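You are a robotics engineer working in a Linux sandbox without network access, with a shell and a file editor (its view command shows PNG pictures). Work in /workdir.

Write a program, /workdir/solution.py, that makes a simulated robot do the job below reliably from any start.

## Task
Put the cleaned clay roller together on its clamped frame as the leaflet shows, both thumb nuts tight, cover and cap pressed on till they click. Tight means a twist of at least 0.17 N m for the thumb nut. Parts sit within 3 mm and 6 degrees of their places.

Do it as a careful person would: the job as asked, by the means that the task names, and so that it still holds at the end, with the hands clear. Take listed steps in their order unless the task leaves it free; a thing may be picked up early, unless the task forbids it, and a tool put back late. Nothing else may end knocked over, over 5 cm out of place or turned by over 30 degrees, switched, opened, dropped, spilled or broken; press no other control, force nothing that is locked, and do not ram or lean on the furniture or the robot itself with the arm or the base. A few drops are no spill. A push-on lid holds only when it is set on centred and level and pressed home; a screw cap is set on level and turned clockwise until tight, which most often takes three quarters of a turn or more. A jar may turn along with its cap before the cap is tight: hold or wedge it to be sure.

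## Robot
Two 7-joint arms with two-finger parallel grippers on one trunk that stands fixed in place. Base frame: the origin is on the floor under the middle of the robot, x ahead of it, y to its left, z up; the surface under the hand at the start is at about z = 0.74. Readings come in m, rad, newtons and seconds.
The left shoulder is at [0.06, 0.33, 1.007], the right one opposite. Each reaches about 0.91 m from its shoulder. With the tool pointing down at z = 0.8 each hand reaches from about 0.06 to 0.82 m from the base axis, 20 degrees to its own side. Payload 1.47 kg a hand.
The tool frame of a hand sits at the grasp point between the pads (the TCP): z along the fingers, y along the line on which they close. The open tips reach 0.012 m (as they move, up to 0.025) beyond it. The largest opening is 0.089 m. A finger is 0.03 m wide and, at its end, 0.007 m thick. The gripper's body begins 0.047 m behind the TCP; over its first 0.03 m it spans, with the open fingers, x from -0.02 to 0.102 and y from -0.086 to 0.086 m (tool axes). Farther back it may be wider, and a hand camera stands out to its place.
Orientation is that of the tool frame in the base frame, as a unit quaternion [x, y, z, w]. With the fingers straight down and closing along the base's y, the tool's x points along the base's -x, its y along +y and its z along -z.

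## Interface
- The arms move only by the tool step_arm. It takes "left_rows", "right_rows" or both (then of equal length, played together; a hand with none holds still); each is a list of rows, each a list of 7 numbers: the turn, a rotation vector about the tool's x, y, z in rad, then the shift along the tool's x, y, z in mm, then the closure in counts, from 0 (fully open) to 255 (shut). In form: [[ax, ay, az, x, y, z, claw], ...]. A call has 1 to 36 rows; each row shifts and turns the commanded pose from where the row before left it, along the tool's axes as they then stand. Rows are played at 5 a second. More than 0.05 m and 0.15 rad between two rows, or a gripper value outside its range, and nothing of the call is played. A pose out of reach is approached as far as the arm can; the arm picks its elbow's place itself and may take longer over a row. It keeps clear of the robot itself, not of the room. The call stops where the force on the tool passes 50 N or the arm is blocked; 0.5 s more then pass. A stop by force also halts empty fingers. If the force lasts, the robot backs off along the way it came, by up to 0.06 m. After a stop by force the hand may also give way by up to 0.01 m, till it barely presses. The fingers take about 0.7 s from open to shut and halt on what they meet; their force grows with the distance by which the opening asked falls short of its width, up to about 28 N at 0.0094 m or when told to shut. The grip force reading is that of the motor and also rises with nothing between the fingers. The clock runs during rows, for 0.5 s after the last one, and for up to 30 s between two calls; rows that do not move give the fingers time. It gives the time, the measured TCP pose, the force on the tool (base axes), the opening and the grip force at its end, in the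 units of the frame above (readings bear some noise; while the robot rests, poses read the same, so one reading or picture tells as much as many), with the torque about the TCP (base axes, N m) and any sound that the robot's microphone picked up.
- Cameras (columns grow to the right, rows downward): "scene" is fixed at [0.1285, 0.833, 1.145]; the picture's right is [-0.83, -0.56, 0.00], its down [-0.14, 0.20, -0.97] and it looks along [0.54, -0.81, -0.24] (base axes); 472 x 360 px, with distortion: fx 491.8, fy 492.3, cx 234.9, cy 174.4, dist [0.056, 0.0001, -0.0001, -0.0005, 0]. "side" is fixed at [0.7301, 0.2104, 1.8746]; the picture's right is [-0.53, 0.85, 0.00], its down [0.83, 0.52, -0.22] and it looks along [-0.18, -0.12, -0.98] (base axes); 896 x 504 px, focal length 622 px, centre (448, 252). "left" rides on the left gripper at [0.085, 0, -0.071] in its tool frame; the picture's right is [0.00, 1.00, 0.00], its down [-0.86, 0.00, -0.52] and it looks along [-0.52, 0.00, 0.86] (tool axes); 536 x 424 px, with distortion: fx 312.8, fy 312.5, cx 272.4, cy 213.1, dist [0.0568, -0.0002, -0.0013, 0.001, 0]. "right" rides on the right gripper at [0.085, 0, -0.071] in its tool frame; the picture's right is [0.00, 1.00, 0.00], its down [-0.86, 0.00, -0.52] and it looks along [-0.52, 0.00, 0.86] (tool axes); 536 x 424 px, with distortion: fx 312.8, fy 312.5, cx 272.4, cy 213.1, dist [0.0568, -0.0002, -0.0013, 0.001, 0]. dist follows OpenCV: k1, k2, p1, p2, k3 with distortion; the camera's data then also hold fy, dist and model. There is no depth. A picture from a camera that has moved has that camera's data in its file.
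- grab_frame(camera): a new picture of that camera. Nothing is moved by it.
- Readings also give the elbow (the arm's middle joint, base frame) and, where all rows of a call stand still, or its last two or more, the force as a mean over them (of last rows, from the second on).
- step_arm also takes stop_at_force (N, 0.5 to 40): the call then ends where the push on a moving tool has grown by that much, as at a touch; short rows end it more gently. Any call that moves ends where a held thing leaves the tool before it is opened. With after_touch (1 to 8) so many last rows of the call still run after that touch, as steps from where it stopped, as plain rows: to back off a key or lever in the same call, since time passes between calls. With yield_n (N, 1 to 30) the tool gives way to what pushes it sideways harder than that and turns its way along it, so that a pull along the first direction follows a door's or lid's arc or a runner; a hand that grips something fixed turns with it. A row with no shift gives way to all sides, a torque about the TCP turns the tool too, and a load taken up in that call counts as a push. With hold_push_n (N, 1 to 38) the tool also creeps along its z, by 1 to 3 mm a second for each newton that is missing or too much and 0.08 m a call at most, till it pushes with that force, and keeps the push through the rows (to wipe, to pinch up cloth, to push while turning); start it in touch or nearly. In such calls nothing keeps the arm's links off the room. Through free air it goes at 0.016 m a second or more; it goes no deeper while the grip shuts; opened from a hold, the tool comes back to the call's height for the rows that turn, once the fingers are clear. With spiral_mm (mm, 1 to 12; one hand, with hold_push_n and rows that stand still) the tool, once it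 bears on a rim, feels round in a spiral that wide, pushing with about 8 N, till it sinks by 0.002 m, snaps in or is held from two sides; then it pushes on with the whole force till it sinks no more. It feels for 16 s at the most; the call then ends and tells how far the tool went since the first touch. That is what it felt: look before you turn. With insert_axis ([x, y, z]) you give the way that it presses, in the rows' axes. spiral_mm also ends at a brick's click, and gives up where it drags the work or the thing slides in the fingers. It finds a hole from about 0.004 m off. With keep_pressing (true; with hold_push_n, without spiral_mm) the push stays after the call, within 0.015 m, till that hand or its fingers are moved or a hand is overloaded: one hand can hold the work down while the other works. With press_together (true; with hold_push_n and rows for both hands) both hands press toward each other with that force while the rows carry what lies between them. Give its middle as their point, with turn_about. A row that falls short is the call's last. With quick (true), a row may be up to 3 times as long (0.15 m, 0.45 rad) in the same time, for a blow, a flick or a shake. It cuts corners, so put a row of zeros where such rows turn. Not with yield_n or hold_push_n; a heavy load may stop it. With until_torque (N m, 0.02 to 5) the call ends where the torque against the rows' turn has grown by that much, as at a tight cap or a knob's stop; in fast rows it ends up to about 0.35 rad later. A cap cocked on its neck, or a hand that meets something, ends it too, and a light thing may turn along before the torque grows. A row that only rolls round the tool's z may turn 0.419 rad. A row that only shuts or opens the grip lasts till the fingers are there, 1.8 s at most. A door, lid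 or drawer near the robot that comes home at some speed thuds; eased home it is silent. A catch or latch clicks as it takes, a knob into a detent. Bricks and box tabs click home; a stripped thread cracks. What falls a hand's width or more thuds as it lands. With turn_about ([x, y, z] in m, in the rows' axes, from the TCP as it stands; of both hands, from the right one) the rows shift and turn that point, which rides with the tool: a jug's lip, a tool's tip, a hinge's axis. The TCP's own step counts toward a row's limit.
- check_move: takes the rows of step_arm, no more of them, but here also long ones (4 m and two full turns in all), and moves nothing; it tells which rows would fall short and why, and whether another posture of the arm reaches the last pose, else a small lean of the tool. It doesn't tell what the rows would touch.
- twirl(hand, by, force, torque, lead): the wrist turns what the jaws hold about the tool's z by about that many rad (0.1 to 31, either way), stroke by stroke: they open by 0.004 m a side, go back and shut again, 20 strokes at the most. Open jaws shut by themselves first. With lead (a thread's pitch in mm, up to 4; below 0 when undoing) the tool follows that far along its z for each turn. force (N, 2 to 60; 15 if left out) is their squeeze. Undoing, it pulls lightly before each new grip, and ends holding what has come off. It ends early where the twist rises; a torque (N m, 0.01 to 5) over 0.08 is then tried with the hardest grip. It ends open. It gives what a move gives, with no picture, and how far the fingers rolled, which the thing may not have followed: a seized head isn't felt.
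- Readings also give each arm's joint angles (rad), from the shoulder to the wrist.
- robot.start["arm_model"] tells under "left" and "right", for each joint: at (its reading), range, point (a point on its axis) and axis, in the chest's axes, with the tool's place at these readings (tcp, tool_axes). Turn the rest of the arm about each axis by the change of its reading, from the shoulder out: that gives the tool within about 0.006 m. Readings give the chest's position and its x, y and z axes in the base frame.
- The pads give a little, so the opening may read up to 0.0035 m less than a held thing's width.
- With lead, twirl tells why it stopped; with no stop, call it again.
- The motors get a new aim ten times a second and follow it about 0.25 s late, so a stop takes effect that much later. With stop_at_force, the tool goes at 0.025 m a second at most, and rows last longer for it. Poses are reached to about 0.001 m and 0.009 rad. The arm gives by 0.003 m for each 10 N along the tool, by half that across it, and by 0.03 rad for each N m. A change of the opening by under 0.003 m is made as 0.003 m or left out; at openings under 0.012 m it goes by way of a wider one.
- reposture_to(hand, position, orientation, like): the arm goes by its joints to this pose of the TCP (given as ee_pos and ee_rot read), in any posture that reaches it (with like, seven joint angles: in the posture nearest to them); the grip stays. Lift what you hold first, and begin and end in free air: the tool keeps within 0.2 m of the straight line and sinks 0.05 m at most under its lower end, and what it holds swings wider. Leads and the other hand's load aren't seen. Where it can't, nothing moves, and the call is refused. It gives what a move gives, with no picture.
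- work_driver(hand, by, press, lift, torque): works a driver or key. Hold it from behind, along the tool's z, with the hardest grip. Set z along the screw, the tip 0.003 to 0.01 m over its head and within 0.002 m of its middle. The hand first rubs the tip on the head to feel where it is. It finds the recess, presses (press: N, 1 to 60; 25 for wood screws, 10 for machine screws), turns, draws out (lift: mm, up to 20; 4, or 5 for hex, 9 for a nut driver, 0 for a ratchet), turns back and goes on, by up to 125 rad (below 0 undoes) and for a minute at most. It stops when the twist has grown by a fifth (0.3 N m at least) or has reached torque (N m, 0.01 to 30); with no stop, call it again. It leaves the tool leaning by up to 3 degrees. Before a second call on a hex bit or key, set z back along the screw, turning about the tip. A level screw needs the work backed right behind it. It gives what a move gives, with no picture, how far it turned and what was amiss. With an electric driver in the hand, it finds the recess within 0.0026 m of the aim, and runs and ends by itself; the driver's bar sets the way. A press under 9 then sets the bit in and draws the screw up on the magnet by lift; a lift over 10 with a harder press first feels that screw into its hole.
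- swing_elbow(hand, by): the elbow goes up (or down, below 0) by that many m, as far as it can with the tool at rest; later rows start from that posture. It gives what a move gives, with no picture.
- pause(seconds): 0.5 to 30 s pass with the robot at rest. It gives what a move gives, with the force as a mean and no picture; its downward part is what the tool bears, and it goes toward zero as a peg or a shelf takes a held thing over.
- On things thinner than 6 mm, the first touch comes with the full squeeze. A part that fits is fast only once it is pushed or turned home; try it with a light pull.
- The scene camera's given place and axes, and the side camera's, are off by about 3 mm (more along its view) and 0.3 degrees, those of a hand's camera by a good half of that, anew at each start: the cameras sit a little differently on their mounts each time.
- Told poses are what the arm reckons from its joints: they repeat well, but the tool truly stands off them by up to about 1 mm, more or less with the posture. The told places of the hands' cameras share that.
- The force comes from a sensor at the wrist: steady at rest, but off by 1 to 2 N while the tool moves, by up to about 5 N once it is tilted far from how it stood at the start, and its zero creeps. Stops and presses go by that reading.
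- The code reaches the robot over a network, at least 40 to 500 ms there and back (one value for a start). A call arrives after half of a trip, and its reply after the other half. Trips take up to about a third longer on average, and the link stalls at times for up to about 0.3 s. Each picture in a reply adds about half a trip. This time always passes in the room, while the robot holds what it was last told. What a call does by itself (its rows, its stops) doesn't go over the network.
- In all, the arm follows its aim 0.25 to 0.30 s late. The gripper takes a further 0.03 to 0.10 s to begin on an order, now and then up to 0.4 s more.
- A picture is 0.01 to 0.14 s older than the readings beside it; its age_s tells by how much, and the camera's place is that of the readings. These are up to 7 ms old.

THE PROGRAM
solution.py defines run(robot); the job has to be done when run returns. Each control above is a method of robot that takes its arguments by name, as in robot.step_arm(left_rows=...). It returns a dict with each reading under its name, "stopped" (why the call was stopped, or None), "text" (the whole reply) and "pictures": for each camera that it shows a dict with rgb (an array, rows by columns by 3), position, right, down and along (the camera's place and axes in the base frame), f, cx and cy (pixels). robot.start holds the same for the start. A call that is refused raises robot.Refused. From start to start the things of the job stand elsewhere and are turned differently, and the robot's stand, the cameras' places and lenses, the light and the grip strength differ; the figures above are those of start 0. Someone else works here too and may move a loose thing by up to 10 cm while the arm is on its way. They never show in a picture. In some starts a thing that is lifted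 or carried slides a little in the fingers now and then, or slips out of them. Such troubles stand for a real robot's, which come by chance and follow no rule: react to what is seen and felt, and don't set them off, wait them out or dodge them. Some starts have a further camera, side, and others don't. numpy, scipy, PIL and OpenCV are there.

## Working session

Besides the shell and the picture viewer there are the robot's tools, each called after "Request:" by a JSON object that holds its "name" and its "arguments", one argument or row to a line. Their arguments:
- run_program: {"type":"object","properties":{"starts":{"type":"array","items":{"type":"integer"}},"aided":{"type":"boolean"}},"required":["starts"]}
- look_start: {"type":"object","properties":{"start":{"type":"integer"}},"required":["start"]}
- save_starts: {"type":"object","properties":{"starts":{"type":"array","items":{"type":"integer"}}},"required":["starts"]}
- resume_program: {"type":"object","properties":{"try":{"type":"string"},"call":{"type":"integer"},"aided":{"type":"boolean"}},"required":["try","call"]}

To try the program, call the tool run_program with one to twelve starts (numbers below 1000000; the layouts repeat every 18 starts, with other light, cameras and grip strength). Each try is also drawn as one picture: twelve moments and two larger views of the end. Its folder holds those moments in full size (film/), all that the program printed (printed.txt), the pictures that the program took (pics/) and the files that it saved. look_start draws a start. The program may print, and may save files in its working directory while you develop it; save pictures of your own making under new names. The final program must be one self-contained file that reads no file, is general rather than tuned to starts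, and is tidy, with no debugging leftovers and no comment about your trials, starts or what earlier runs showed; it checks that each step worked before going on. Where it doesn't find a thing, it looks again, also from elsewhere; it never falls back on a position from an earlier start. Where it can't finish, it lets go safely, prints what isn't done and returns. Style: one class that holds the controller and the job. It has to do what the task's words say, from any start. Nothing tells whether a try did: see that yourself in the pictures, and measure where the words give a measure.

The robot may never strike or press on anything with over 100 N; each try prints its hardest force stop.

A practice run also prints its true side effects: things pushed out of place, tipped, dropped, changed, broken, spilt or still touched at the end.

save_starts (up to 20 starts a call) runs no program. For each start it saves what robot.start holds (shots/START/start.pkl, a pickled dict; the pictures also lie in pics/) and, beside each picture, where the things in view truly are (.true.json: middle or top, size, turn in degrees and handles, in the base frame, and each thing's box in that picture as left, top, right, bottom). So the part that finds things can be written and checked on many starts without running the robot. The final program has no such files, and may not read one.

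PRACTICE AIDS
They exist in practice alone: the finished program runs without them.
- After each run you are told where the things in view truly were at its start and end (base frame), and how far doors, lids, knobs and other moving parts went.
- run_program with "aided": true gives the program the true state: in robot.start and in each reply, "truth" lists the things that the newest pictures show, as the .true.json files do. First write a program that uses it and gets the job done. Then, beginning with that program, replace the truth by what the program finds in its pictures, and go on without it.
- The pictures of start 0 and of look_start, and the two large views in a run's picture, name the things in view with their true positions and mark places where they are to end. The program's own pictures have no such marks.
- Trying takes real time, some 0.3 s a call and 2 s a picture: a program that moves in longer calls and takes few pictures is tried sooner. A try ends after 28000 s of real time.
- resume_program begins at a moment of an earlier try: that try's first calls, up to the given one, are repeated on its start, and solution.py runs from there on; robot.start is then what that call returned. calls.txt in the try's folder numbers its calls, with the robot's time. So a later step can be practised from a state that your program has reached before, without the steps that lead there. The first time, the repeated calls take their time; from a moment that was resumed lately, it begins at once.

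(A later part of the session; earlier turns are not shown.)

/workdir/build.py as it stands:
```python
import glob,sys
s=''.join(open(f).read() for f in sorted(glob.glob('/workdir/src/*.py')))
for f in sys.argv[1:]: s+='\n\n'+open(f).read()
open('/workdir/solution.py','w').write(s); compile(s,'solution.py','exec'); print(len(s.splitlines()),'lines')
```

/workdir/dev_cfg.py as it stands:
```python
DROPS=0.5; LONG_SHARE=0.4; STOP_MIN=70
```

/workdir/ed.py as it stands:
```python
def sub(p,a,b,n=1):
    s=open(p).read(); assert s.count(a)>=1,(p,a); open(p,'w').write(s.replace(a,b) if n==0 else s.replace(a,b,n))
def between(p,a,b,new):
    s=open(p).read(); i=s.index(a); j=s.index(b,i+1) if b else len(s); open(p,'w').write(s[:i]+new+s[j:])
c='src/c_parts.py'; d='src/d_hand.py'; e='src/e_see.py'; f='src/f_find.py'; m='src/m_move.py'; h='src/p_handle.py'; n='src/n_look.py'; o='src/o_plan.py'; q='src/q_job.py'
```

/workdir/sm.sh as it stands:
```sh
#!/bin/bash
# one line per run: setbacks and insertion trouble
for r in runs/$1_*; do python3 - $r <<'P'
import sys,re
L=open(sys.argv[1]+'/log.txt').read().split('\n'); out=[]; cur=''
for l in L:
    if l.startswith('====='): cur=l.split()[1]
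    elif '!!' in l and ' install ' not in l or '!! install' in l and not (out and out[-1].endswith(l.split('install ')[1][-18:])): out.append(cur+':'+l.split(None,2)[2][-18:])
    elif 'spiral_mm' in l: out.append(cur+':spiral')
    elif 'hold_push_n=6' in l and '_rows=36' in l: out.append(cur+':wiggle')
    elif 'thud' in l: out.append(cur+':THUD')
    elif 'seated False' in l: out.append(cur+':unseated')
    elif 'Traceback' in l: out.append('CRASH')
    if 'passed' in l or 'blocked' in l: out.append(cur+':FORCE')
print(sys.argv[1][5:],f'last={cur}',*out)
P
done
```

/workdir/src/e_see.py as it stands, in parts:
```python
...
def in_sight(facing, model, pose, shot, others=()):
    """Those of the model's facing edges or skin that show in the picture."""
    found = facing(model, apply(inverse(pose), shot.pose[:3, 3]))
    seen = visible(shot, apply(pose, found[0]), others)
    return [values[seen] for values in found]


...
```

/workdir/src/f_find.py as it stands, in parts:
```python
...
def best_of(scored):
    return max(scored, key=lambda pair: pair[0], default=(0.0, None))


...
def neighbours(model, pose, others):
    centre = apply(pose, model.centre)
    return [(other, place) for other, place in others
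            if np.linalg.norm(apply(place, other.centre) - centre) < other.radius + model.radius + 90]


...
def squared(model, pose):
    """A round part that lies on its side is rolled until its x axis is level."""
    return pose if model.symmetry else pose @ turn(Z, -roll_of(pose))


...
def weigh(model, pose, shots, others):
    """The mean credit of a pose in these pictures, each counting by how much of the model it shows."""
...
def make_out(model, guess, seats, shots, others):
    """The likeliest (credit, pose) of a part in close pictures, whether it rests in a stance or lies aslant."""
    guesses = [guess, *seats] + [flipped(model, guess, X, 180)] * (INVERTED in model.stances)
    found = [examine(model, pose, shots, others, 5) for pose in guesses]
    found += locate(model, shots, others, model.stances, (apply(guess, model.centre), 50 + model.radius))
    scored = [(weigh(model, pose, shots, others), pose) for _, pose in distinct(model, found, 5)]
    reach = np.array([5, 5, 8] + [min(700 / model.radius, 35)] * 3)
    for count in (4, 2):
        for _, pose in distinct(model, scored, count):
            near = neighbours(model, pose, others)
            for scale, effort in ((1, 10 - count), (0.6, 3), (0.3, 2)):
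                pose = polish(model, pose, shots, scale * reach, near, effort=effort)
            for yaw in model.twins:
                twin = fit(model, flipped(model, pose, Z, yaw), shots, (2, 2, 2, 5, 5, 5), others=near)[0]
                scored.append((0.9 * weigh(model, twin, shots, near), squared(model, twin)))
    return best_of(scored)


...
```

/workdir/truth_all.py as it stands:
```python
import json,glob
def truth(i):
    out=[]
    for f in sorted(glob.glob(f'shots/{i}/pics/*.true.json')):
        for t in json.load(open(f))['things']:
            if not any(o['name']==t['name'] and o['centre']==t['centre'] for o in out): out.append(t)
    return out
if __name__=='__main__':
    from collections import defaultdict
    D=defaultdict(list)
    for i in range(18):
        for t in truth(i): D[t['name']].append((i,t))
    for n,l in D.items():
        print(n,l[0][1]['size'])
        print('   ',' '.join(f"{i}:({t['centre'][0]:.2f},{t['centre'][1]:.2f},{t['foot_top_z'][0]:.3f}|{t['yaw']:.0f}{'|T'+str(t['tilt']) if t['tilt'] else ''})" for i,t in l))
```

```bash
cd /workdir; cat > /tmp/e.py <<'P'
from ed import *
sub(f,'''    """The likeliest (credit, pose) of a part in close pictures, whether it rests in a stance or lies aslant."""
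''','''    """The likeliest (credit, pose) of a part in close pictures, whether it rests in a stance or lies aslant.
    Of poses with like credits, that one wins which accounts for more edges."""

    def evidence(pair):
        near = neighbours(model, pair[1], others)
        return pair[0] * sum(np.sum(1 + in_sight(facing_edges, model, pair[1], shot, near)[3]) for shot in shots) ** 0.75

''')
sub(f,'''                scored.append((0.9 * weigh(model, twin, shots, near), squared(model, twin)))
    return best_of(scored)''','''                scored.append((0.9 * weigh(model, twin, shots, near), squared(model, twin)))
    return max(scored, key=evidence)''')
P
PYTHONPATH=. python3 /tmp/e.py; cat t_stock.py t_rc.py; ls runs | head -40
```

```text
from surveys import *
import sys,time
def stock(L,cache=True):
    S,T=survey(L)
    job=RollerAssembly(Record(start=pickle.load(open(f'/workdir/shots/{L}/start.pkl','rb'))))
    for h in HANDS: job.tune_camera(h,[s for s in S if s.hand==h])
    job.take_stock(S)
    pickle.dump(dict(things=[(t.model.name,t.pose,t.state) for t in job.things],clutter=job.clutter,bare=job.bare,greys=job.greys,mounts=job.mounts),open(f'/workdir/runs/{SURV[L]}/stock.pkl','wb'))
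    return job,S,T
def cached(L,shots=False):
    job=RollerAssembly(Record(start=pickle.load(open(f'/workdir/shots/{L}/start.pkl','rb'))))
    d=pickle.load(open(f'/workdir/runs/{SURV[L]}/stock.pkl','rb')); job.things.append(Record(model=SHEET))
    for t,(n,p,st) in zip(job.things,d.pop('things')): t.pose,t.state=p,st
    vars(job).update(d); job.frames=dict.fromkeys(HANDS,job.frame.pose)
    if not shots: return job
    S,T=survey(L); return job,[job.develop(s.hand,s) for s in S],T
if __name__=='__main__':
  for L in map(int,sys.argv[1:]):
    t0=time.time(); job,S,T=stock(L); dt=time.time()-t0
    items=[(NAMES[t['name']],true_pose(t)) for t in T if t['name'] in NAMES]; out=[]
    for t in job.things:
        m=t.model
        if t.state=='lost': out.append(m.name+':LOST'); continue
        if m is SHEET: out.append(f'leaf {(t.pose[:2,3]-job.frame.pose[:2,3]).round()} {heading(t.pose):.0f}')
        if m in (SHEET,FRAME): continue
        d,P=min([(np.linalg.norm(apply(t.pose,m.centre)-apply(P,m.centre)),P) for mm,P in items if mm is m],key=lambda x:x[0])
        a=abs(wrapped(heading(P)-heading(t.pose),m.symmetry)) if m.symmetry else 0
        sc=examine(m,t.pose,S,job.others(t),0)[0]
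        out.append(f'{m.name.split()[0 if "roller" in m.name else -1][:5]}{sc*100:.0f}'+(f'(d{d:.0f})' if d>3 else '')+(f'(a{a:.0f})' if a>4 else '')+(f'(t{lean(t.pose):.0f})' if lean(t.pose)>3 else ''))
    print(L,*out,len(job.clutter)//3,round(dt),flush=True)
from t_scr import *
for run in sys.argv[1:]:
    out=[]
    for adv in range(len(raw(run)[1])):
        c=case(run,adv)
        if c.state!='seen' or len(c.idx)<1 or lean(c.pose)>20: continue
        S=shots_of(run,c.idx[:2],c.st); pose=c.pose; txt=c.model.name.split()[-1][:4]
        for k in (1,2):
            if k>len(S): break
            sc,pose=best_of(examine(c.model,pose,S[k-1:k],c.others,r) for r in (0,5)); pose=examine(c.model,pose,S[:k],c.others,0)[1]
            T=truths(S[k-1],c.model)
            if not T: continue
            t=min(T,key=lambda t:np.linalg.norm(np.array(t['centre'])*1000-apply(pose,c.model.centre))); e=np.linalg.norm((np.array(t['centre'])*1000-apply(pose,c.model.centre))[:2]); a=abs(wrapped(heading(pose)-t['yaw'],c.model.symmetry)) if c.model.symmetry else 0
            txt+=f' {sc*100:.0f}'+(f'(d{e:.1f})' if e>1.9 else '')+(f'(a{a:.0f})' if a>2.5 else '')
        out.append(txt)
    print(run,*out,sep=' | ',flush=True)
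002_start0
003_start0
005_start0
006_start0
007_start0
007_start24
007_start6
008_start0
008_start7
009_start9
010_start19
010_start20
010_start21
010_start22
010_start23
010_start26
010_start28
010_start29
011_start30
011_start31
011_start32
011_start33
011_start34
011_start35
011_start42
012_start7
013_start10
013_start17
013_start4
013_start7
014_start0
014_start17
014_start7
015_start0
015_start7
016_start0
016_start1
016_start10
016_start17
016_start2
```

```bash
cd /workdir; export OMP_NUM_THREADS=1; cat surveys.py | head -8; (timeout 560 python3 t_stock.py 0 1 2 3 4 5 6 7 8 > /tmp/s0.txt 2>&1 &) ; timeout 560 python3 t_stock.py 9 10 11 12 13 14 15 16 17 > /tmp/s1.txt 2>&1; sleep 10; cat /tmp/s0.txt /tmp/s1.txt
```

```text
import dev; globals().update({k:v for k,v in vars(dev).items() if k[:2]!="__"})
from truth_all import truth
import json
SURV={0:'008_start0',1:'010_start19',2:'010_start20',3:'010_start21',4:'010_start22',5:'010_start23',6:'011_start42',7:'008_start7',8:'010_start26',9:'009_start9',10:'010_start28',11:'010_start29',12:'011_start30',13:'011_start31',14:'011_start32',15:'011_start33',16:'011_start34',17:'011_start35'}
NAMES={'roller bush':BUSH,'long roller':LONG_ROLLER,'short roller':SHORT_ROLLER,'spacer tube':TUBE,'roller side plate':PLATE,'thumb nut':NUT,'roller gear':GEAR,'gear cover':COVER,'roller hand crank':CRANK,'shaft cap':CAP,'roller parts board':BOARD}
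def true_pose(t):
    m=NAMES[t['name']]; T=shift(*np.array(t['centre'])*1000)@turn(Z,t['yaw'])
    if t['tilt']==180: return T@turn(X,180)@shift(*-m.centre)
0 board64 bush63 bush61 long54 short48 tube69 tube61 plate59 nut63 nut55 gear40 gear37(a24) cover58 crank53 cap66 leaf [186.  39.] -95 323 34
1 board67 bush58 bush57 long58 short51 tube68 tube65 plate52(t14) nut63 nut63 gear49 gear48 cover62 crank58 cap76 leaf [192. -70.] -84 224 34
2 board68 bush55 bush54 long48 short44 tube70 tube70 plate61 nut60 nut59 gear48 gear45 cover63 crank54 cap74 leaf [181. -87.] -79 298 35
3 board54 bush56 bush55 long52 short52 tube72 tube65 plate59 nut58 nut57 gear53 gear52 cover51 crank52 cap72 leaf [197. -54.] -82 280 37
4 board72 bush55 bush54 long53 short69 tube75 tube65 plate59 nut77 nut62 gear46 gear42 cover58 crank51 cap73 leaf [218.  -9.] -93 125 34
5 board48 bush55 bush54 long46 short54 tube73 tube70 plate50(t8) nut68 nut57 gear47 gear46 cover60 crank53 cap76 leaf [196.  66.] -97 113 33
6 board45 bush55 bush51 long56 short51 tube70 tube67 plate70 nut64 nut46 gear45(a28) gear44 cover58 crank54 cap64 leaf [205.  36.] -97 450 35
7 board61 bush53 bush38 long56 short48 tube63 tube57 plate58 nut63 nut45 gear49 gear48 cover69 crank52 cap67 leaf [ 195. -133.] -85 429 34
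8 board56 bush56 bush44 long58 short50 tube66 tube61 plate49(t4) nut59 nut46 gear52 gear39(a30) cover60 crank47 cap61 leaf [193.  27.] -95 315 30
9 board68 bush67 bush58 long59 short62 tube71 tube57 plate64 nut62 nut55 gear59 gear47 cover64 crank55 cap73 leaf [187.   1.] -93 731 36
10 board60 bush59 bush58 long51 short53 tube71 tube64 plate52(t7) nut69 nut58 gear50 gear45 cover66 crank48 cap67 leaf [ 204. -108.] -82 148 34
11 board68 bush54 bush54 long45 short42 tube70 tube68 plate64 nut64 nut57 gear54 gear37 cover48 crank55 cap56 leaf [208.  50.] -95 44 34
12 board59 bush52 bush52 long55 short58 tube72 tube70 plate52 nut54 nut51 gear50 gear42(a29) cover60 crank46 cap64 leaf [185.   8.] -96 579 39
13 board74 bush65 bush62 long57 short49 tube64 tube57 plate61 nut52 nut48 gear62 gear46 cover62 crank57 cap56 leaf [169.  17.] -90 50 30
14 board65 bush60 bush46 long55 short42 tube69 tube64 plate66 nut62 nut59 gear47 gear45 cover63 crank56 cap70 leaf [189.  27.] -87 306 32
15 board65 bush61 bush49 long53 short59 tube79 tube72 plate70 nut67 nut60 gear57 gear51 cover62 crank55 cap76 leaf [222.  47.] -95 344 36
16 board63 bush54 bush47 long50 short51 tube73 tube33 plate42(d9) nut62 nut55 gear49 gear45 cover56 crank59 cap69 leaf [209.  -6.] -86 188 36
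17 board73 bush62 bush57 long62 short50 tube72 tube67 plate67 nut70 nut68 gear54 gear42 cover47 crank44 cap78 leaf [208. -21.] -90 322 31
```

```bash
cd /workdir; echo "DROPS=0; LONG_SHARE=0.4; STOP_MIN=80" > dev_cfg.py; python3 build.py dev_base.py dev_cfg.py dev_log.py; python3 -c "import ast;ast.parse(open('solution.py').read())"; rm -rf src_bak020; cp -r src src_bak020
```

```text
2089 lines
```

Request:
{"name": "run_program", "arguments": {
  "starts": [198,199,200,201,202,203,204,205,206,207,208,213]
}}

```text
start 198: the program ran to its end; ended at 1236 s after 448 calls; force stops 0; side effects: none; picture: runs/020_start198/film.png
truly, at the start (base frame, m): roller bush middle [0.552, 0.102, 0.76], turned -6.0 degrees; long roller middle [0.681, 0.303, 0.83], turned -87.0 degrees; roller gear middle [0.441, -0.059, 0.748], turned 142.0 degrees; roller bush middle [0.591, 0.176, 0.748], turned -121.0 degrees; short roller middle [0.677, 0.37, 0.818], turned -87.0 degrees; roller gear middle [0.376, 0.053, 0.748], turned 137.0 degrees; spacer tube middle [0.673, 0.437, 0.815], turned -87.0 degrees; spacer tube middle [0.573, 0.431, 0.815], turned -87.0 degrees; roller side plate middle [0.806, -0.219, 0.746], turned 154.0 degrees; roller hand crank middle [0.637, -0.121, 0.761], turned -136.0 degrees; thumb nut middle [0.516, -0.161, 0.748], turned -40.0 degrees; thumb nut middle [0.693, 0.131, 0.748], turned 160.0 degrees; gear cover middle [0.431, -0.361, 0.75], turned -80.0 degrees; shaft cap middle [0.481, -0.219, 0.748], turned -44.0 degrees
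truly, at the end (base frame, m): roller bush middle [0.608, -0.007, 0.769], turned 136.0 degrees; long roller middle [0.583, -0.007, 0.847], turned -179.0 degrees; roller gear middle [0.583, -0.007, 0.899], turned -90.0 degrees; roller bush middle [0.583, -0.007, 0.77], turned -15.0 degrees; short roller middle [0.608, -0.007, 0.835], turned -75.0 degrees; roller gear middle [0.608, -0.007, 0.899], turned 15.0 degrees; spacer tube middle [0.582, 0.102, 0.824], turned -120.0 degrees; spacer tube middle [0.608, 0.048, 0.824], turned -45.0 degrees; roller side plate middle [0.595, 0.044, 0.885], turned -90.0 degrees; roller hand crank middle [0.583, -0.033, 0.933], turned -89.0 degrees; thumb nut middle [0.582, 0.102, 0.899], turned -176.0 degrees; thumb nut middle [0.608, 0.048, 0.899], turned -179.0 degrees; gear cover middle [0.595, -0.007, 0.901], turned -90.0 degrees; shaft cap middle [0.583, -0.007, 0.93], turned 1.0 degrees; wrapped clay bar middle [0.485, -0.66, 0.749], turned -82.0 degrees; candle packet middle [0.595, -0.66, 0.749], turned -100.0 degrees
The side plate needs another try: it has slipped out.
The clay roller is put together.

start 199: the program ran to its end; ended at 1329 s after 512 calls; force stops 0; side effects: none; picture: runs/020_start199/film.png
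truly, at the start (base frame, m): roller bush middle [0.558, 0.189, 0.76], turned 47.0 degrees; long roller middle [0.51, 0.315, 0.83], turned -98.0 degrees; roller gear middle [0.664, -0.296, 0.748], turned -167.0 degrees; roller bush middle [0.711, 0.252, 0.748], turned 175.0 degrees; short roller middle [0.519, 0.382, 0.818], turned -98.0 degrees; roller gear middle [0.475, -0.037, 0.748], turned -142.0 degrees; spacer tube middle [0.528, 0.448, 0.815], turned -98.0 degrees; spacer tube middle [0.428, 0.461, 0.815], turned -98.0 degrees; roller side plate middle [0.632, -0.109, 0.753], turned 6.0 degrees; roller hand crank middle [0.452, 0.067, 0.761], turned 175.0 degrees; thumb nut middle [0.407, 0.186, 0.748], turned -160.0 degrees; thumb nut middle [0.492, -0.286, 0.748], turned -178.0 degrees; gear cover middle [0.696, 0.058, 0.75], turned -70.0 degrees; shaft cap middle [0.395, -0.168, 0.748], turned -136.0 degrees
truly, at the end (base frame, m): roller bush middle [0.608, 0.043, 0.769], turned 138.0 degrees; long roller middle [0.583, 0.043, 0.847], turned 178.0 degrees; roller gear middle [0.608, 0.043, 0.899], turned -75.0 degrees; roller bush middle [0.583, 0.043, 0.77], turned 131.0 degrees; short roller middle [0.608, 0.044, 0.835], turned -165.0 degrees; roller gear middle [0.583, 0.043, 0.899], turned -91.0 degrees; spacer tube middle [0.608, 0.097, 0.824], turned 125.0 degrees; spacer tube middle [0.582, 0.152, 0.824], turned -120.0 degrees; roller side plate middle [0.596, 0.094, 0.885], turned -90.0 degrees; roller hand crank middle [0.583, 0.016, 0.933], turned -91.0 degrees; thumb nut middle [0.608, 0.098, 0.899], turned 173.0 degrees; thumb nut middle [0.582, 0.152, 0.899], turned 65.0 degrees; gear cover middle [0.596, 0.043, 0.901], turned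 -91.0 degrees; shaft cap middle [0.583, 0.043, 0.93], turned -136.0 degrees; wrapped clay bar middle [0.485, -0.61, 0.749], turned -82.0 degrees; pink mailer left inner wall middle [0.5, -0.722, 0.741], turned to 0.0 degrees (shut 90.0, open 0.0)
truly, parts that move: pink mailer left inner wall turns from 90 (shut) to 0 (open) degrees: 0 at the start, 0 to 0 on the way, 0 at the end
The thumb nut needs another try: it has slipped out.
The gear needs another try: it has slipped out.
The clay roller is put together.

start 200: the program ran to its end; ended at 1200 s after 432 calls; force stops 0; side effects: none; picture: runs/020_start200/film.png
truly, at the start (base frame, m): roller bush middle [0.751, 0.211, 0.748], turned 45.0 degrees; long roller middle [0.767, 0.358, 0.83], turned -82.0 degrees; roller gear middle [0.698, -0.1, 0.748], turned -26.0 degrees; roller bush middle [0.481, 0.329, 0.748], turned -55.0 degrees; short roller middle [0.757, 0.424, 0.818], turned -82.0 degrees; roller gear middle [0.525, -0.242, 0.748], turned -95.0 degrees; spacer tube middle [0.748, 0.491, 0.815], turned -82.0 degrees; spacer tube middle [0.649, 0.476, 0.815], turned -82.0 degrees; roller side plate middle [0.665, -0.331, 0.746], turned -174.0 degrees; roller hand crank middle [0.5, -0.012, 0.761], turned -47.0 degrees; thumb nut middle [0.492, 0.137, 0.748], turned 80.0 degrees; thumb nut middle [0.566, 0.432, 0.748], turned -72.0 degrees; gear cover middle [0.46, -0.108, 0.75], turned 118.0 degrees; shaft cap middle [0.518, -0.305, 0.748], turned 13.0 degrees
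truly, at the end (base frame, m): roller bush middle [0.658, 0.043, 0.769], turned 150.0 degrees; long roller middle [0.634, 0.043, 0.847], turned -91.0 degrees; roller gear middle [0.634, 0.043, 0.899], turned -91.0 degrees; roller bush middle [0.633, 0.042, 0.77], turned -120.0 degrees; short roller middle [0.658, 0.043, 0.835], turned -76.0 degrees; roller gear middle [0.658, 0.043, 0.899], turned -76.0 degrees; spacer tube middle [0.632, 0.151, 0.824], turned -151.0 degrees; spacer tube middle [0.658, 0.098, 0.824], turned 135.0 degrees; roller side plate middle [0.645, 0.094, 0.885], turned -89.0 degrees; roller hand crank middle [0.633, 0.017, 0.933], turned -91.0 degrees; thumb nut middle [0.658, 0.098, 0.899], turned 10.0 degrees; thumb nut middle [0.632, 0.152, 0.899], turned -175.0 degrees; gear cover middle [0.646, 0.043, 0.901], turned -90.0 degrees; shaft cap middle [0.634, 0.043, 0.93], turned 164.0 degrees; wrapped clay bar middle [0.535, -0.61, 0.749], turned -82.0 degrees; pink mailer left inner wall middle [0.55, -0.722, 0.741], turned to 0.0 degrees (shut 90.0, open 0.0)
truly, parts that move: pink mailer left inner wall turns from 90 (shut) to 0 (open) degrees: 0 at the start, 0 to 0 on the way, 0 at the end
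The clay roller is put together.

start 201: the program ran to its end; ended at 1270 s after 485 calls; force stops 0; side effects: none; picture: runs/020_start201/film.png
truly, at the start (base frame, m): roller bush middle [0.762, -0.043, 0.748], turned 133.0 degrees; long roller middle [0.632, 0.233, 0.83], turned -60.0 degrees; roller gear middle [0.543, -0.133, 0.748], turned 90.0 degrees; roller bush middle [0.496, -0.042, 0.748], turned -179.0 degrees; short roller middle [0.599, 0.291, 0.818], turned -60.0 degrees; roller gear middle [0.718, -0.177, 0.748], turned 148.0 degrees; spacer tube middle [0.565, 0.349, 0.815], turned -60.0 degrees; spacer tube middle [0.479, 0.3, 0.815], turned -60.0 degrees; roller side plate middle [0.524, -0.364, 0.746], turned 23.0 degrees; roller hand crank middle [0.457, -0.257, 0.761], turned -165.0 degrees; thumb nut middle [0.764, 0.022, 0.748], turned 130.0 degrees; thumb nut middle [0.518, -0.206, 0.748], turned 89.0 degrees; gear cover middle [0.604, -0.264, 0.75], turned -101.0 degrees; shaft cap middle [0.518, 0.045, 0.748], turned -79.0 degrees; roller parts board middle [0.556, 0.264, 0.76], turned -60.0 degrees; cheek rest middle [0.71, -0.285, 0.746], turned -90.0 degrees
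truly, at the end (base frame, m): roller bush middle [0.657, -0.057, 0.769], turned 164.0 degrees; long roller middle [0.633, -0.058, 0.847], turned -92.0 degrees; roller gear middle [0.633, -0.058, 0.899], turned 83.0 degrees; roller bush middle [0.633, -0.057, 0.769], turned 174.0 degrees; short roller middle [0.657, -0.057, 0.835], turned -26.0 degrees; roller gear middle [0.657, -0.057, 0.899], turned -121.0 degrees; spacer tube middle [0.632, 0.052, 0.824], turned -105.0 degrees; roller side plate middle [0.645, -0.006, 0.885], turned -90.0 degrees; roller hand crank middle [0.633, -0.084, 0.933], turned -91.0 degrees; thumb nut middle [0.658, -0.002, 0.899], turned -72.0 degrees; thumb nut middle [0.632, 0.052, 0.899], turned 159.0 degrees; gear cover middle [0.645, -0.057, 0.901], turned -90.0 degrees; shaft cap middle [0.633, -0.058, 0.93], turned -95.0 degrees; candle packet middle [0.645, -0.71, 0.749], turned -100.0 degrees; pink mailer left outer wall middle [0.55, -0.887, 0.741], turned to -0.0 degrees (shut 90.0, open 0.0)
truly, parts that move: pink mailer left outer wall turns from 90 (shut) to 0 (open) degrees: -0 at the start, -0 to -0 on the way, -0 at the end
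The bush needs another try: it is not where it was seen.
The short roller needs another try: it does not seem to be home.
The clay roller is put together.

start 202: the program ran to its end; ended at 1119 s after 420 calls; force stops 0; side effects: none; picture: runs/020_start202/film.png
truly, at the start (base frame, m): roller bush middle [0.515, -0.002, 0.748], turned 115.0 degrees; long roller middle [0.663, 0.326, 0.83], turned -72.0 degrees; roller gear middle [0.438, -0.089, 0.748], turned -129.0 degrees; roller bush middle [0.689, 0.166, 0.748], turned -69.0 degrees; short roller middle [0.643, 0.389, 0.818], turned -72.0 degrees; roller gear middle [0.558, -0.161, 0.748], turned 87.0 degrees; spacer tube middle [0.622, 0.453, 0.815], turned -72.0 degrees; spacer tube middle [0.527, 0.423, 0.815], turned -72.0 degrees; roller side plate middle [0.696, -0.193, 0.758], turned -76.0 degrees; roller hand crank middle [0.517, -0.253, 0.761], turned -47.0 degrees; thumb nut middle [0.437, -0.15, 0.748], turned 95.0 degrees; thumb nut middle [0.509, 0.187, 0.748], turned -120.0 degrees; gear cover middle [0.422, 0.042, 0.75], turned -130.0 degrees; shaft cap middle [0.432, 0.134, 0.748], turned 120.0 degrees
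truly, at the end (base frame, m): roller bush middle [0.607, -0.007, 0.769], turned 177.0 degrees; long roller middle [0.583, -0.007, 0.847], turned 179.0 degrees; roller gear middle [0.607, -0.007, 0.899], turned 14.0 degrees; roller bush middle [0.583, -0.007, 0.77], turned 112.0 degrees; short roller middle [0.607, -0.007, 0.835], turned -166.0 degrees; roller gear middle [0.582, -0.007, 0.899], turned 179.0 degrees; spacer tube middle [0.582, 0.102, 0.824], turned -60.0 degrees; spacer tube middle [0.608, 0.048, 0.824], turned 15.0 degrees; roller side plate middle [0.595, 0.044, 0.885], turned -90.0 degrees; roller hand crank middle [0.581, -0.034, 0.933], turned -91.0 degrees; thumb nut middle [0.582, 0.102, 0.899], turned -112.0 degrees; thumb nut middle [0.608, 0.048, 0.899], turned 95.0 degrees; gear cover middle [0.595, -0.007, 0.901], turned -90.0 degrees; shaft cap middle [0.582, -0.007, 0.93], turned 149.0 degrees; wrapped clay bar middle [0.485, -0.66, 0.749], turned -82.0 degrees; candle packet middle [0.595, -0.66, 0.749], turned -100.0 degrees
The bush needs another try: it does not seem to be home.
The clay roller is put together.

start 203: the program ran to its end; ended at 1128 s after 424 calls; force stops 0; side effects: none; picture: runs/020_start203/film.png
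truly, at the start (base frame, m): roller bush middle [0.662, 0.094, 0.748], turned -39.0 degrees; long roller middle [0.497, 0.2, 0.83], turned -96.0 degrees; roller gear middle [0.349, -0.318, 0.748], turned -117.0 degrees; roller bush middle [0.404, -0.048, 0.748], turned 64.0 degrees; short roller middle [0.504, 0.266, 0.818], turned -96.0 degrees; roller gear middle [0.367, -0.174, 0.748], turned -140.0 degrees; spacer tube middle [0.512, 0.333, 0.815], turned -96.0 degrees; spacer tube middle [0.412, 0.344, 0.815], turned -96.0 degrees; roller side plate middle [0.612, -0.251, 0.757], turned 40.0 degrees; roller hand crank middle [0.421, -0.315, 0.761], turned -94.0 degrees; thumb nut middle [0.375, -0.105, 0.748], turned 94.0 degrees; thumb nut middle [0.395, 0.12, 0.748], turned 164.0 degrees; gear cover middle [0.636, -0.045, 0.75], turned 18.0 degrees; shaft cap middle [0.664, -0.111, 0.748], turned 150.0 degrees; cheek rest middle [0.61, -0.285, 0.746], turned -90.0 degrees; roller parts board middle [0.454, 0.269, 0.76], turned -96.0 degrees
truly, at the end (base frame, m): roller bush middle [0.532, -0.057, 0.77], turned -101.0 degrees; long roller middle [0.532, -0.057, 0.847], turned -179.0 degrees; roller gear middle [0.557, -0.057, 0.899], turned -164.0 degrees; roller bush middle [0.557, -0.057, 0.769], turned -88.0 degrees; short roller middle [0.557, -0.057, 0.835], turned 19.0 degrees; roller gear middle [0.533, -0.056, 0.899], turned -90.0 degrees; spacer tube middle [0.558, -0.002, 0.824], turned 45.0 degrees; spacer tube middle [0.532, 0.052, 0.824], turned 150.0 degrees; roller side plate middle [0.545, -0.006, 0.885], turned -90.0 degrees; roller hand crank middle [0.533, -0.083, 0.933], turned -89.0 degrees; thumb nut middle [0.532, 0.052,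 0.899], turned -30.0 degrees; thumb nut middle [0.558, -0.002, 0.899], turned -173.0 degrees; gear cover middle [0.545, -0.057, 0.901], turned -90.0 degrees; shaft cap middle [0.533, -0.056, 0.93], turned 136.0 degrees; wrapped clay bar middle [0.435, -0.71, 0.749], turned -82.0 degrees; candle packet middle [0.545, -0.71, 0.749], turned -100.0 degrees
The thumb nut needs another try: it is not where it was seen.
The clay roller is put together.

start 204: the program ran to its end; ended at 1091 s after 403 calls; force stops 0; side effects: none; picture: runs/020_start204/film.png
truly, at the start (base frame, m): roller bush middle [0.367, 0.234, 0.748], turned 164.0 degrees; long roller middle [0.556, 0.195, 0.83], turned -81.0 degrees; roller gear middle [0.297, 0.043, 0.748], turned 58.0 degrees; roller bush middle [0.574, 0.002, 0.748], turned -109.0 degrees; short roller middle [0.545, 0.261, 0.818], turned -81.0 degrees; roller gear middle [0.305, -0.14, 0.748], turned 59.0 degrees; spacer tube middle [0.534, 0.327, 0.815], turned -81.0 degrees; spacer tube middle [0.435, 0.311, 0.815], turned -81.0 degrees; roller side plate middle [0.678, -0.376, 0.746], turned -144.0 degrees; roller hand crank middle [0.447, -0.252, 0.761], turned -105.0 degrees; thumb nut middle [0.378, -0.395, 0.748], turned 1.0 degrees; thumb nut middle [0.382, -0.074, 0.748], turned 136.0 degrees; gear cover middle [0.599, -0.206, 0.75], turned -6.0 degrees; shaft cap middle [0.511, 0.102, 0.748], turned 117.0 degrees; roller parts board middle [0.496, 0.25, 0.76], turned -81.0 degrees
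truly, at the end (base frame, m): roller bush middle [0.483, -0.107, 0.769], turned -102.0 degrees; long roller middle [0.483, -0.107, 0.847], turned 91.0 degrees; roller gear middle [0.508, -0.107, 0.899], turned 105.0 degrees; roller bush middle [0.508, -0.107, 0.769], turned -49.0 degrees; short roller middle [0.508, -0.107, 0.835], turned 15.0 degrees; roller gear middle [0.483, -0.107, 0.899], turned -179.0 degrees; spacer tube middle [0.483, 0.002, 0.824], turned -135.0 degrees; spacer tube middle [0.508, -0.052, 0.824], turned 135.0 degrees; roller side plate middle [0.495, -0.056, 0.885], turned -90.0 degrees; roller hand crank middle [0.483, -0.134, 0.933], turned -91.0 degrees; thumb nut middle [0.482, 0.002, 0.899], turned -177.0 degrees; thumb nut middle [0.508, -0.052, 0.899], turned -175.0 degrees; gear cover middle [0.495, -0.107, 0.901], turned -90.0 degrees; shaft cap middle [0.483, -0.107, 0.93], turned 148.0 degrees; wrapped clay bar middle [0.385, -0.76, 0.749], turned -82.0 degrees; candle packet middle [0.495, -0.76, 0.749], turned -100.0 degrees
The gear needs another try: it lies otherwise than planned.
The clay roller is put together.

start 205: the program ran to its end; ended at 1263 s after 474 calls; force stops 0; side effects: none; picture: runs/020_start205/film.png
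truly, at the start (base frame, m): roller bush middle [0.557, 0.101, 0.748], turned 157.0 degrees; long roller middle [0.508, 0.167, 0.83], turned -65.0 degrees; roller gear middle [0.419, -0.353, 0.748], turned -41.0 degrees; roller bush middle [0.28, 0.129, 0.748], turned 1.0 degrees; short roller middle [0.48, 0.228, 0.818], turned -65.0 degrees; roller gear middle [0.541, -0.47, 0.748], turned 64.0 degrees; spacer tube middle [0.452, 0.289, 0.815], turned -65.0 degrees; spacer tube middle [0.361, 0.247, 0.815], turned -65.0 degrees; roller side plate middle [0.516, -0.228, 0.746], turned -177.0 degrees; roller hand crank middle [0.627, -0.016, 0.761], turned -73.0 degrees; thumb nut middle [0.379, 0.026, 0.748], turned -177.0 degrees; thumb nut middle [0.47, -0.313, 0.748], turned -9.0 degrees; gear cover middle [0.401, -0.432, 0.75], turned -88.0 degrees; shaft cap middle [0.335, -0.026, 0.748], turned 155.0 degrees; roller parts board middle [0.435, 0.205, 0.76], turned -65.0 degrees
truly, at the end (base frame, m): roller bush middle [0.508, -0.107, 0.769], turned -29.0 degrees; long roller middle [0.483, -0.107, 0.847], turned -90.0 degrees; roller gear middle [0.483, -0.108, 0.899], turned 90.0 degrees; roller bush middle [0.482, -0.107, 0.77], turned -74.0 degrees; short roller middle [0.507, -0.107, 0.835], turned 15.0 degrees; spacer tube middle [0.482, 0.002, 0.824], turned 15.0 degrees; spacer tube middle [0.509, -0.052, 0.824], turned 89.0 degrees; roller side plate middle [0.495, -0.057, 0.885], turned -90.0 degrees; roller hand crank middle [0.483, -0.135, 0.933], turned -90.0 degrees; thumb nut middle [0.508, -0.052, 0.899], turned 112.0 degrees; thumb nut middle [0.482, 0.002, 0.899], turned 9.0 degrees; gear cover middle [0.495, -0.108, 0.901], turned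 -90.0 degrees; shaft cap middle [0.483, -0.108, 0.93], turned -176.0 degrees; wrapped clay bar middle [0.385, -0.76, 0.749], turned -82.0 degrees; candle packet middle [0.495, -0.76, 0.749], turned -100.0 degrees; pink mailer left inner wall middle [0.4, -0.872, 0.741], turned to 0.0 degrees (shut 90.0, open 0.0)
truly, parts that move: pink mailer left inner wall turns from 90 (shut) to 0 (open) degrees: 0 at the start, 0 to 0 on the way, 0 at the end
The bush needs another try: the fingers missed it.
The clay roller is put together.

start 206: the program ran to its end; ended at 1331 s after 487 calls; force stops 0; side effects: none; picture: runs/020_start206/film.png
truly, at the start (base frame, m): roller bush middle [0.686, 0.268, 0.748], turned -144.0 degrees; long roller middle [0.537, 0.311, 0.83], turned -84.0 degrees; roller gear middle [0.488, -0.063, 0.748], turned -9.0 degrees; roller bush middle [0.509, 0.118, 0.748], turned 141.0 degrees; short roller middle [0.53, 0.377, 0.818], turned -84.0 degrees; roller gear middle [0.41, -0.12, 0.748], turned -38.0 degrees; spacer tube middle [0.523, 0.444, 0.815], turned -84.0 degrees; spacer tube middle [0.423, 0.433, 0.815], turned -84.0 degrees; roller side plate middle [0.77, -0.234, 0.752], turned 173.0 degrees; roller hand crank middle [0.552, -0.189, 0.761], turned 61.0 degrees; thumb nut middle [0.674, 0.154, 0.748], turned -2.0 degrees; thumb nut middle [0.73, 0.081, 0.748], turned -180.0 degrees; gear cover middle [0.416, 0.099, 0.75], turned 9.0 degrees; shaft cap middle [0.74, 0.179, 0.748], turned -38.0 degrees; roller parts board middle [0.481, 0.369, 0.76], turned -84.0 degrees; cheek rest middle [0.659, -0.185, 0.746], turned -90.0 degrees
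truly, at the end (base frame, m): roller bush middle [0.583, 0.043, 0.77], turned 171.0 degrees; long roller middle [0.583, 0.043, 0.847], turned 180.0 degrees; roller gear middle [0.583, 0.043, 0.899], turned 90.0 degrees; roller bush middle [0.607, 0.043, 0.769], turned 24.0 degrees; short roller middle [0.607, 0.043, 0.835], turned 16.0 degrees; spacer tube middle [0.608, 0.098, 0.824], turned 121.0 degrees; spacer tube middle [0.582, 0.152, 0.824], turned -134.0 degrees; roller side plate middle [0.595, 0.094, 0.885], turned -90.0 degrees; roller hand crank middle [0.582, 0.016, 0.933], turned -91.0 degrees; thumb nut middle [0.608, 0.098, 0.899], turned -116.0 degrees; thumb nut middle [0.582, 0.152, 0.899], turned 1.0 degrees; gear cover middle [0.595, 0.043, 0.901], turned -90.0 degrees; shaft cap middle [0.583, 0.043, 0.93], turned 22.0 degrees; wrapped clay bar middle [0.485, -0.61, 0.749], turned -82.0 degrees; pink mailer left inner wall middle [0.5, -0.722, 0.741], turned to 0.0 degrees (shut 90.0, open 0.0); candle packet middle [0.595, -0.61, 0.749], turned -100.0 degrees
truly, parts that move: pink mailer left inner wall turns from 90 (shut) to 0 (open) degrees: 0 at the start, 0 to 0 on the way, 0 at the end
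The side plate needs another try: it has slipped out.
The thumb nut needs another try: it is not where it was seen.
The clay roller is put together.

start 207: the program did not end by itself; ended at 92 s after 42 calls; force stops 0; side effects: none; picture: runs/020_start207/film.png
truly, at the start (base frame, m): roller bush middle [0.618, 0.149, 0.748], turned -142.0 degrees; long roller middle [0.461, 0.291, 0.83], turned -66.0 degrees; roller gear middle [0.338, 0.025, 0.748], turned -166.0 degrees; roller bush middle [0.485, 0.177, 0.748], turned 119.0 degrees; short roller middle [0.434, 0.352, 0.818], turned -66.0 degrees; roller gear middle [0.43, -0.121, 0.748], turned 28.0 degrees; spacer tube middle [0.407, 0.413, 0.815], turned -66.0 degrees; spacer tube middle [0.315, 0.373, 0.815], turned -66.0 degrees; roller side plate middle [0.686, -0.285, 0.746], turned 176.0 degrees; roller hand crank middle [0.325, -0.206, 0.761], turned 104.0 degrees; thumb nut middle [0.421, -0.203, 0.748], turned -118.0 degrees; thumb nut middle [0.401, 0.057, 0.748], turned 109.0 degrees; gear cover middle [0.608, 0.033, 0.75], turned 59.0 degrees; shaft cap middle [0.574, 0.235, 0.748], turned 83.0 degrees; roller parts board middle [0.389, 0.33, 0.76], turned -66.0 degrees; cheek rest middle [0.56, -0.235, 0.746], turned -90.0 degrees
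truly, at the end (base frame, m): roller bush middle [0.618, 0.149, 0.748], turned -142.0 degrees; long roller middle [0.461, 0.291, 0.83], turned -66.0 degrees; roller gear middle [0.338, 0.025, 0.748], turned -166.0 degrees; roller bush middle [0.485, 0.177, 0.748], turned 119.0 degrees; short roller middle [0.434, 0.352, 0.818], turned -66.0 degrees; roller gear middle [0.43, -0.121, 0.748], turned 28.0 degrees; spacer tube middle [0.407, 0.413, 0.815], turned -66.0 degrees; spacer tube middle [0.315, 0.373, 0.815], turned -66.0 degrees; roller side plate middle [0.686, -0.285, 0.746], turned 176.0 degrees; roller hand crank middle [0.325, -0.206, 0.761], turned 104.0 degrees; thumb nut middle [0.421, -0.203, 0.748], turned -118.0 degrees; thumb nut middle [0.401, 0.057, 0.748], turned 109.0 degrees; gear cover middle [0.608, 0.033, 0.75], turned 59.0 degrees; shaft cap middle [0.574, 0.235, 0.748], turned 83.0 degrees; candle packet middle [0.495, -0.66, 0.749], turned -100.0 degrees; wrapped clay bar middle [0.385, -0.66, 0.749], turned -82.0 degrees

start 208: the program ran to its end; ended at 1542 s after 556 calls; force stops 0; side effects: none; picture: runs/020_start208/film.png
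truly, at the start (base frame, m): roller bush middle [0.432, 0.167, 0.748], turned -137.0 degrees; long roller middle [0.696, 0.217, 0.83], turned -94.0 degrees; roller gear middle [0.569, -0.197, 0.748], turned 43.0 degrees; roller bush middle [0.745, 0.445, 0.748], turned -110.0 degrees; short roller middle [0.701, 0.284, 0.818], turned -94.0 degrees; roller gear middle [0.489, -0.122, 0.748], turned -43.0 degrees; spacer tube middle [0.707, 0.351, 0.815], turned -94.0 degrees; spacer tube middle [0.607, 0.359, 0.815], turned -94.0 degrees; roller side plate middle [0.716, -0.19, 0.755], turned 89.0 degrees; roller hand crank middle [0.537, -0.294, 0.761], turned -116.0 degrees; thumb nut middle [0.47, 0.405, 0.748], turned 46.0 degrees; thumb nut middle [0.774, 0.143, 0.748], turned 87.0 degrees; gear cover middle [0.521, -0.048, 0.75], turned 21.0 degrees; shaft cap middle [0.727, 0.028, 0.748], turned -59.0 degrees
truly, at the end (base frame, m): roller bush middle [0.657, -0.007, 0.769], turned -152.0 degrees; long roller middle [0.633, -0.007, 0.847], turned -90.0 degrees; roller gear middle [0.658, -0.007, 0.899], turned -75.0 degrees; roller bush middle [0.632, -0.007, 0.77], turned -48.0 degrees; short roller middle [0.657, -0.007, 0.835], turned -166.0 degrees; roller gear middle [0.633, -0.006, 0.899], turned 0.0 degrees; spacer tube middle [0.658, 0.048, 0.824], turned 120.0 degrees; spacer tube middle [0.632, 0.102, 0.824], turned 0.0 degrees; roller side plate middle [0.645, 0.045, 0.885], turned -90.0 degrees; roller hand crank middle [0.633, -0.033, 0.933], turned -91.0 degrees; thumb nut middle [0.632, 0.102, 0.899], turned -159.0 degrees; thumb nut middle [0.658, 0.048, 0.899], turned 19.0 degrees; gear cover middle [0.645, -0.007, 0.901], turned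 -90.0 degrees; shaft cap middle [0.633, -0.006, 0.93], turned 161.0 degrees; wrapped clay bar middle [0.535, -0.66, 0.749], turned -82.0 degrees; pink mailer left inner wall middle [0.55, -0.772, 0.741], turned to 0.0 degrees (shut 90.0, open 0.0)
truly, parts that move: pink mailer left inner wall turns from 90 (shut) to 0 (open) degrees: 0 at the start, 0 to 0 on the way, 0 at the end
The cap needs another try: it has slipped out.
The clay roller is put together.

start 213: the program ran to its end; ended at 1161 s after 454 calls; force stops 0; side effects: none; picture: runs/020_start213/film.png
truly, at the start (base frame, m): roller bush middle [0.466, 0.153, 0.748], turned -113.0 degrees; long roller middle [0.63, 0.173, 0.83], turned -88.0 degrees; roller gear middle [0.471, -0.326, 0.748], turned 127.0 degrees; roller bush middle [0.635, 0.0, 0.76], turned -6.0 degrees; short roller middle [0.628, 0.24, 0.818], turned -88.0 degrees; roller gear middle [0.467, -0.137, 0.748], turned 91.0 degrees; spacer tube middle [0.626, 0.307, 0.815], turned -88.0 degrees; spacer tube middle [0.526, 0.304, 0.815], turned -88.0 degrees; roller side plate middle [0.766, -0.391, 0.746], turned 83.0 degrees; roller hand crank middle [0.482, -0.024, 0.761], turned 96.0 degrees; thumb nut middle [0.459, -0.201, 0.748], turned -27.0 degrees; thumb nut middle [0.732, -0.034, 0.748], turned -150.0 degrees; gear cover middle [0.591, -0.214, 0.75], turned -169.0 degrees; shaft cap middle [0.632, -0.485, 0.748], turned 85.0 degrees
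truly, at the end (base frame, m): roller bush middle [0.582, -0.107, 0.77], turned -156.0 degrees; long roller middle [0.582, -0.107, 0.847], turned -91.0 degrees; roller gear middle [0.607, -0.107, 0.899], turned 15.0 degrees; roller bush middle [0.607, -0.107, 0.769], turned 129.0 degrees; short roller middle [0.607, -0.107, 0.835], turned -165.0 degrees; roller gear middle [0.582, -0.107, 0.899], turned 179.0 degrees; spacer tube middle [0.608, -0.052, 0.824], turned 150.0 degrees; spacer tube middle [0.582, 0.002, 0.824], turned -150.0 degrees; roller side plate middle [0.595, -0.056, 0.885], turned -90.0 degrees; roller hand crank middle [0.582, -0.134, 0.933], turned -91.0 degrees; thumb nut middle [0.582, 0.002, 0.899], turned -55.0 degrees; thumb nut middle [0.608, -0.052, 0.899], turned 96.0 degrees; gear cover middle [0.595, -0.107, 0.901], turned -90.0 degrees; shaft cap middle [0.582, -0.107, 0.93], turned 69.0 degrees; wrapped clay bar middle [0.485, -0.76, 0.749], turned -82.0 degrees; candle packet middle [0.595, -0.76, 0.749], turned -100.0 degrees
The clay roller is put together.
```

```bash
cd /workdir; ls -la runs/020_start207 runs/020_start207/pics | head -40; cat runs/020_start207/printed.txt; tail -8 runs/020_start207/calls.txt | cut -c1-300; tail -12 runs/020_start207/log.txt | cut -c1-600; ./sm.sh 020
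```

```text
runs/020_start207:
total 1360
drwxr-xr-x  4 agent agent    4096 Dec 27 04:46 .
drwxr-xr-x 78 agent agent    4096 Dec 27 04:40 ..
-rw-r--r--  1 agent agent     841 Jan  1  1970 calls.txt
drwxr-xr-x  2 agent agent    4096 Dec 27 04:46 film
-rw-r--r--  1 agent agent 1250327 Jan  1  1970 film.png
-rw-r--r--  1 agent agent    2251 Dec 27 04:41 log.txt
drwxr-xr-x  2 agent agent    4096 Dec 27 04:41 pics
-rw-r--r--  1 agent agent       0 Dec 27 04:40 printed.txt
-rw-r--r--  1 agent agent  111623 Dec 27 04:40 solution.py

runs/020_start207/pics:
total 4212
drwxr-xr-x 2 agent agent   4096 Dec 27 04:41 .
drwxr-xr-x 4 agent agent   4096 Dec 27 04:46 ..
-rw-r--r-- 1 agent agent    273 Jan  1  1970 000_left.json
-rw-r--r-- 1 agent agent 295066 Jan  1  1970 000_left.png
-rw-r--r-- 1 agent agent    274 Jan  1  1970 000_right.json
-rw-r--r-- 1 agent agent 283413 Jan  1  1970 000_right.png
-rw-r--r-- 1 agent agent    277 Jan  1  1970 000_scene.json
-rw-r--r-- 1 agent agent 231983 Jan  1  1970 000_scene.png
-rw-r--r-- 1 agent agent    196 Jan  1  1970 000_side.json
-rw-r--r-- 1 agent agent 698855 Jan  1  1970 000_side.png
-rw-r--r-- 1 agent agent    270 Jan  1  1970 018_left.json
-rw-r--r-- 1 agent agent 264640 Jan  1  1970 018_left.png
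-rw-r--r-- 1 agent agent    272 Jan  1  1970 021_left.json
-rw-r--r-- 1 agent agent 272558 Jan  1  1970 021_left.png
-rw-r--r-- 1 agent agent    266 Jan  1  1970 025_left.json
-rw-r--r-- 1 agent agent 271013 Jan  1  1970 025_left.png
-rw-r--r-- 1 agent agent    272 Jan  1  1970 029_left.json
-rw-r--r-- 1 agent agent 309434 Jan  1  1970 029_left.png
-rw-r--r-- 1 agent agent    266 Jan  1  1970 032_left.json
-rw-r--r-- 1 agent agent 285446 Jan  1  1970 032_left.png
-rw-r--r-- 1 agent agent    271 Jan  1  1970 040_right.json
-rw-r--r-- 1 agent agent 270159 Jan  1  1970 040_right.png
-rw-r--r-- 1 agent agent    271 Jan  1  1970 043_right.json
-rw-r--r-- 1 agent agent 289512 Jan  1  1970 043_right.png
-rw-r--r-- 1 agent agent    268 Jan  1  1970 047_right.json
-rw-r--r-- 1 agent agent 258610 Jan  1  1970 047_right.png
35 82.6 s step_arm
36 83.1 s grab_frame
37 83.8 s check_move
38 86.9 s step_arm
39 87.4 s grab_frame
40 88.1 s check_move
41 91.3 s step_arm
42 91.7 s grab_frame
#25 snap 4 left 
#27  left_rows=32 t=65.4 [ 429.8  619.1 1061.7] F [0.0, -0.1, 0.3] T [0.03, 0.0, 0.0] w 88.8 q [-44, -2, 6, 104, 0, 78, 0]
#29  right_rows=32 t=73.3 [ 428.6 -176.1 1005. ] F [0.6, -0.1, 0.0] T [0.02, 0.09, 0.04] w 88.8 q [-1, -19, 7, 135, 37, 66, -100]
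#30 snap 5 right 
#32  right_rows=11 t=77.7 [ 640.2 -176.2 1005.8] F [0.5, -0.2, 0.0] T [0.03, 0.07, 0.04] w 88.8
#33 snap 6 right 
#35  right_rows=13 t=82.6 [ 639.  -446.1 1006.2] F [0.6, 0.0, -0.1] T [0.0, 0.08, 0.04] w 88.8 q [-23, 33, -1, 68, 29, 92, -116]
#36 snap 7 right 
#38  right_rows=10 t=86.9 [ 430.1 -445.7 1004.8] F [1.1, -0.3, 0.1] T [0.02, 0.13, 0.07] w 88.8
#39 snap 8 right 
#41  right_rows=11 t=91.3 [ 539.6 -636.5 1005.8] F [0.6, 0.1, -0.1] T [0.0, 0.09, 0.05] w 88.8
#42 snap 9 right 
020_start198 last=13 0:spiral 1:spiral 6:it has slipped out 6:it has slipped out 8:spiral
020_start199 last=13 0:spiral 7:it has slipped out 7:it has slipped out 9:it has slipped out 9:it has slipped out
020_start200 last=13 0:spiral 1:spiral 2:spiral 6:spiral 8:spiral
020_start201 last=13 1: where it was seen 1: where it was seen 3:unseated 3:ot seem to be home 6:spiral 10:spiral 10:wiggle 12:spiral 12:wiggle 12:spiral 12:wiggle
020_start202 last=13 0:unseated 0:ot seem to be home
020_start203 last=13 8: where it was seen 8: where it was seen
020_start204 last=13 0:spiral 1:spiral 10:rwise than planned 10:rwise than planned
020_start205 last=13 0: fingers missed it 0:spiral 1:spiral 4:spiral
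020_start206 last=13 0:spiral 6:it has slipped out 6:it has slipped out 6:spiral 7: where it was seen 7: where it was seen
020_start207 last=
020_start208 last=13 6:spiral 13:THUD 13:it has slipped out 13:it has slipped out
020_start213 last=13
```

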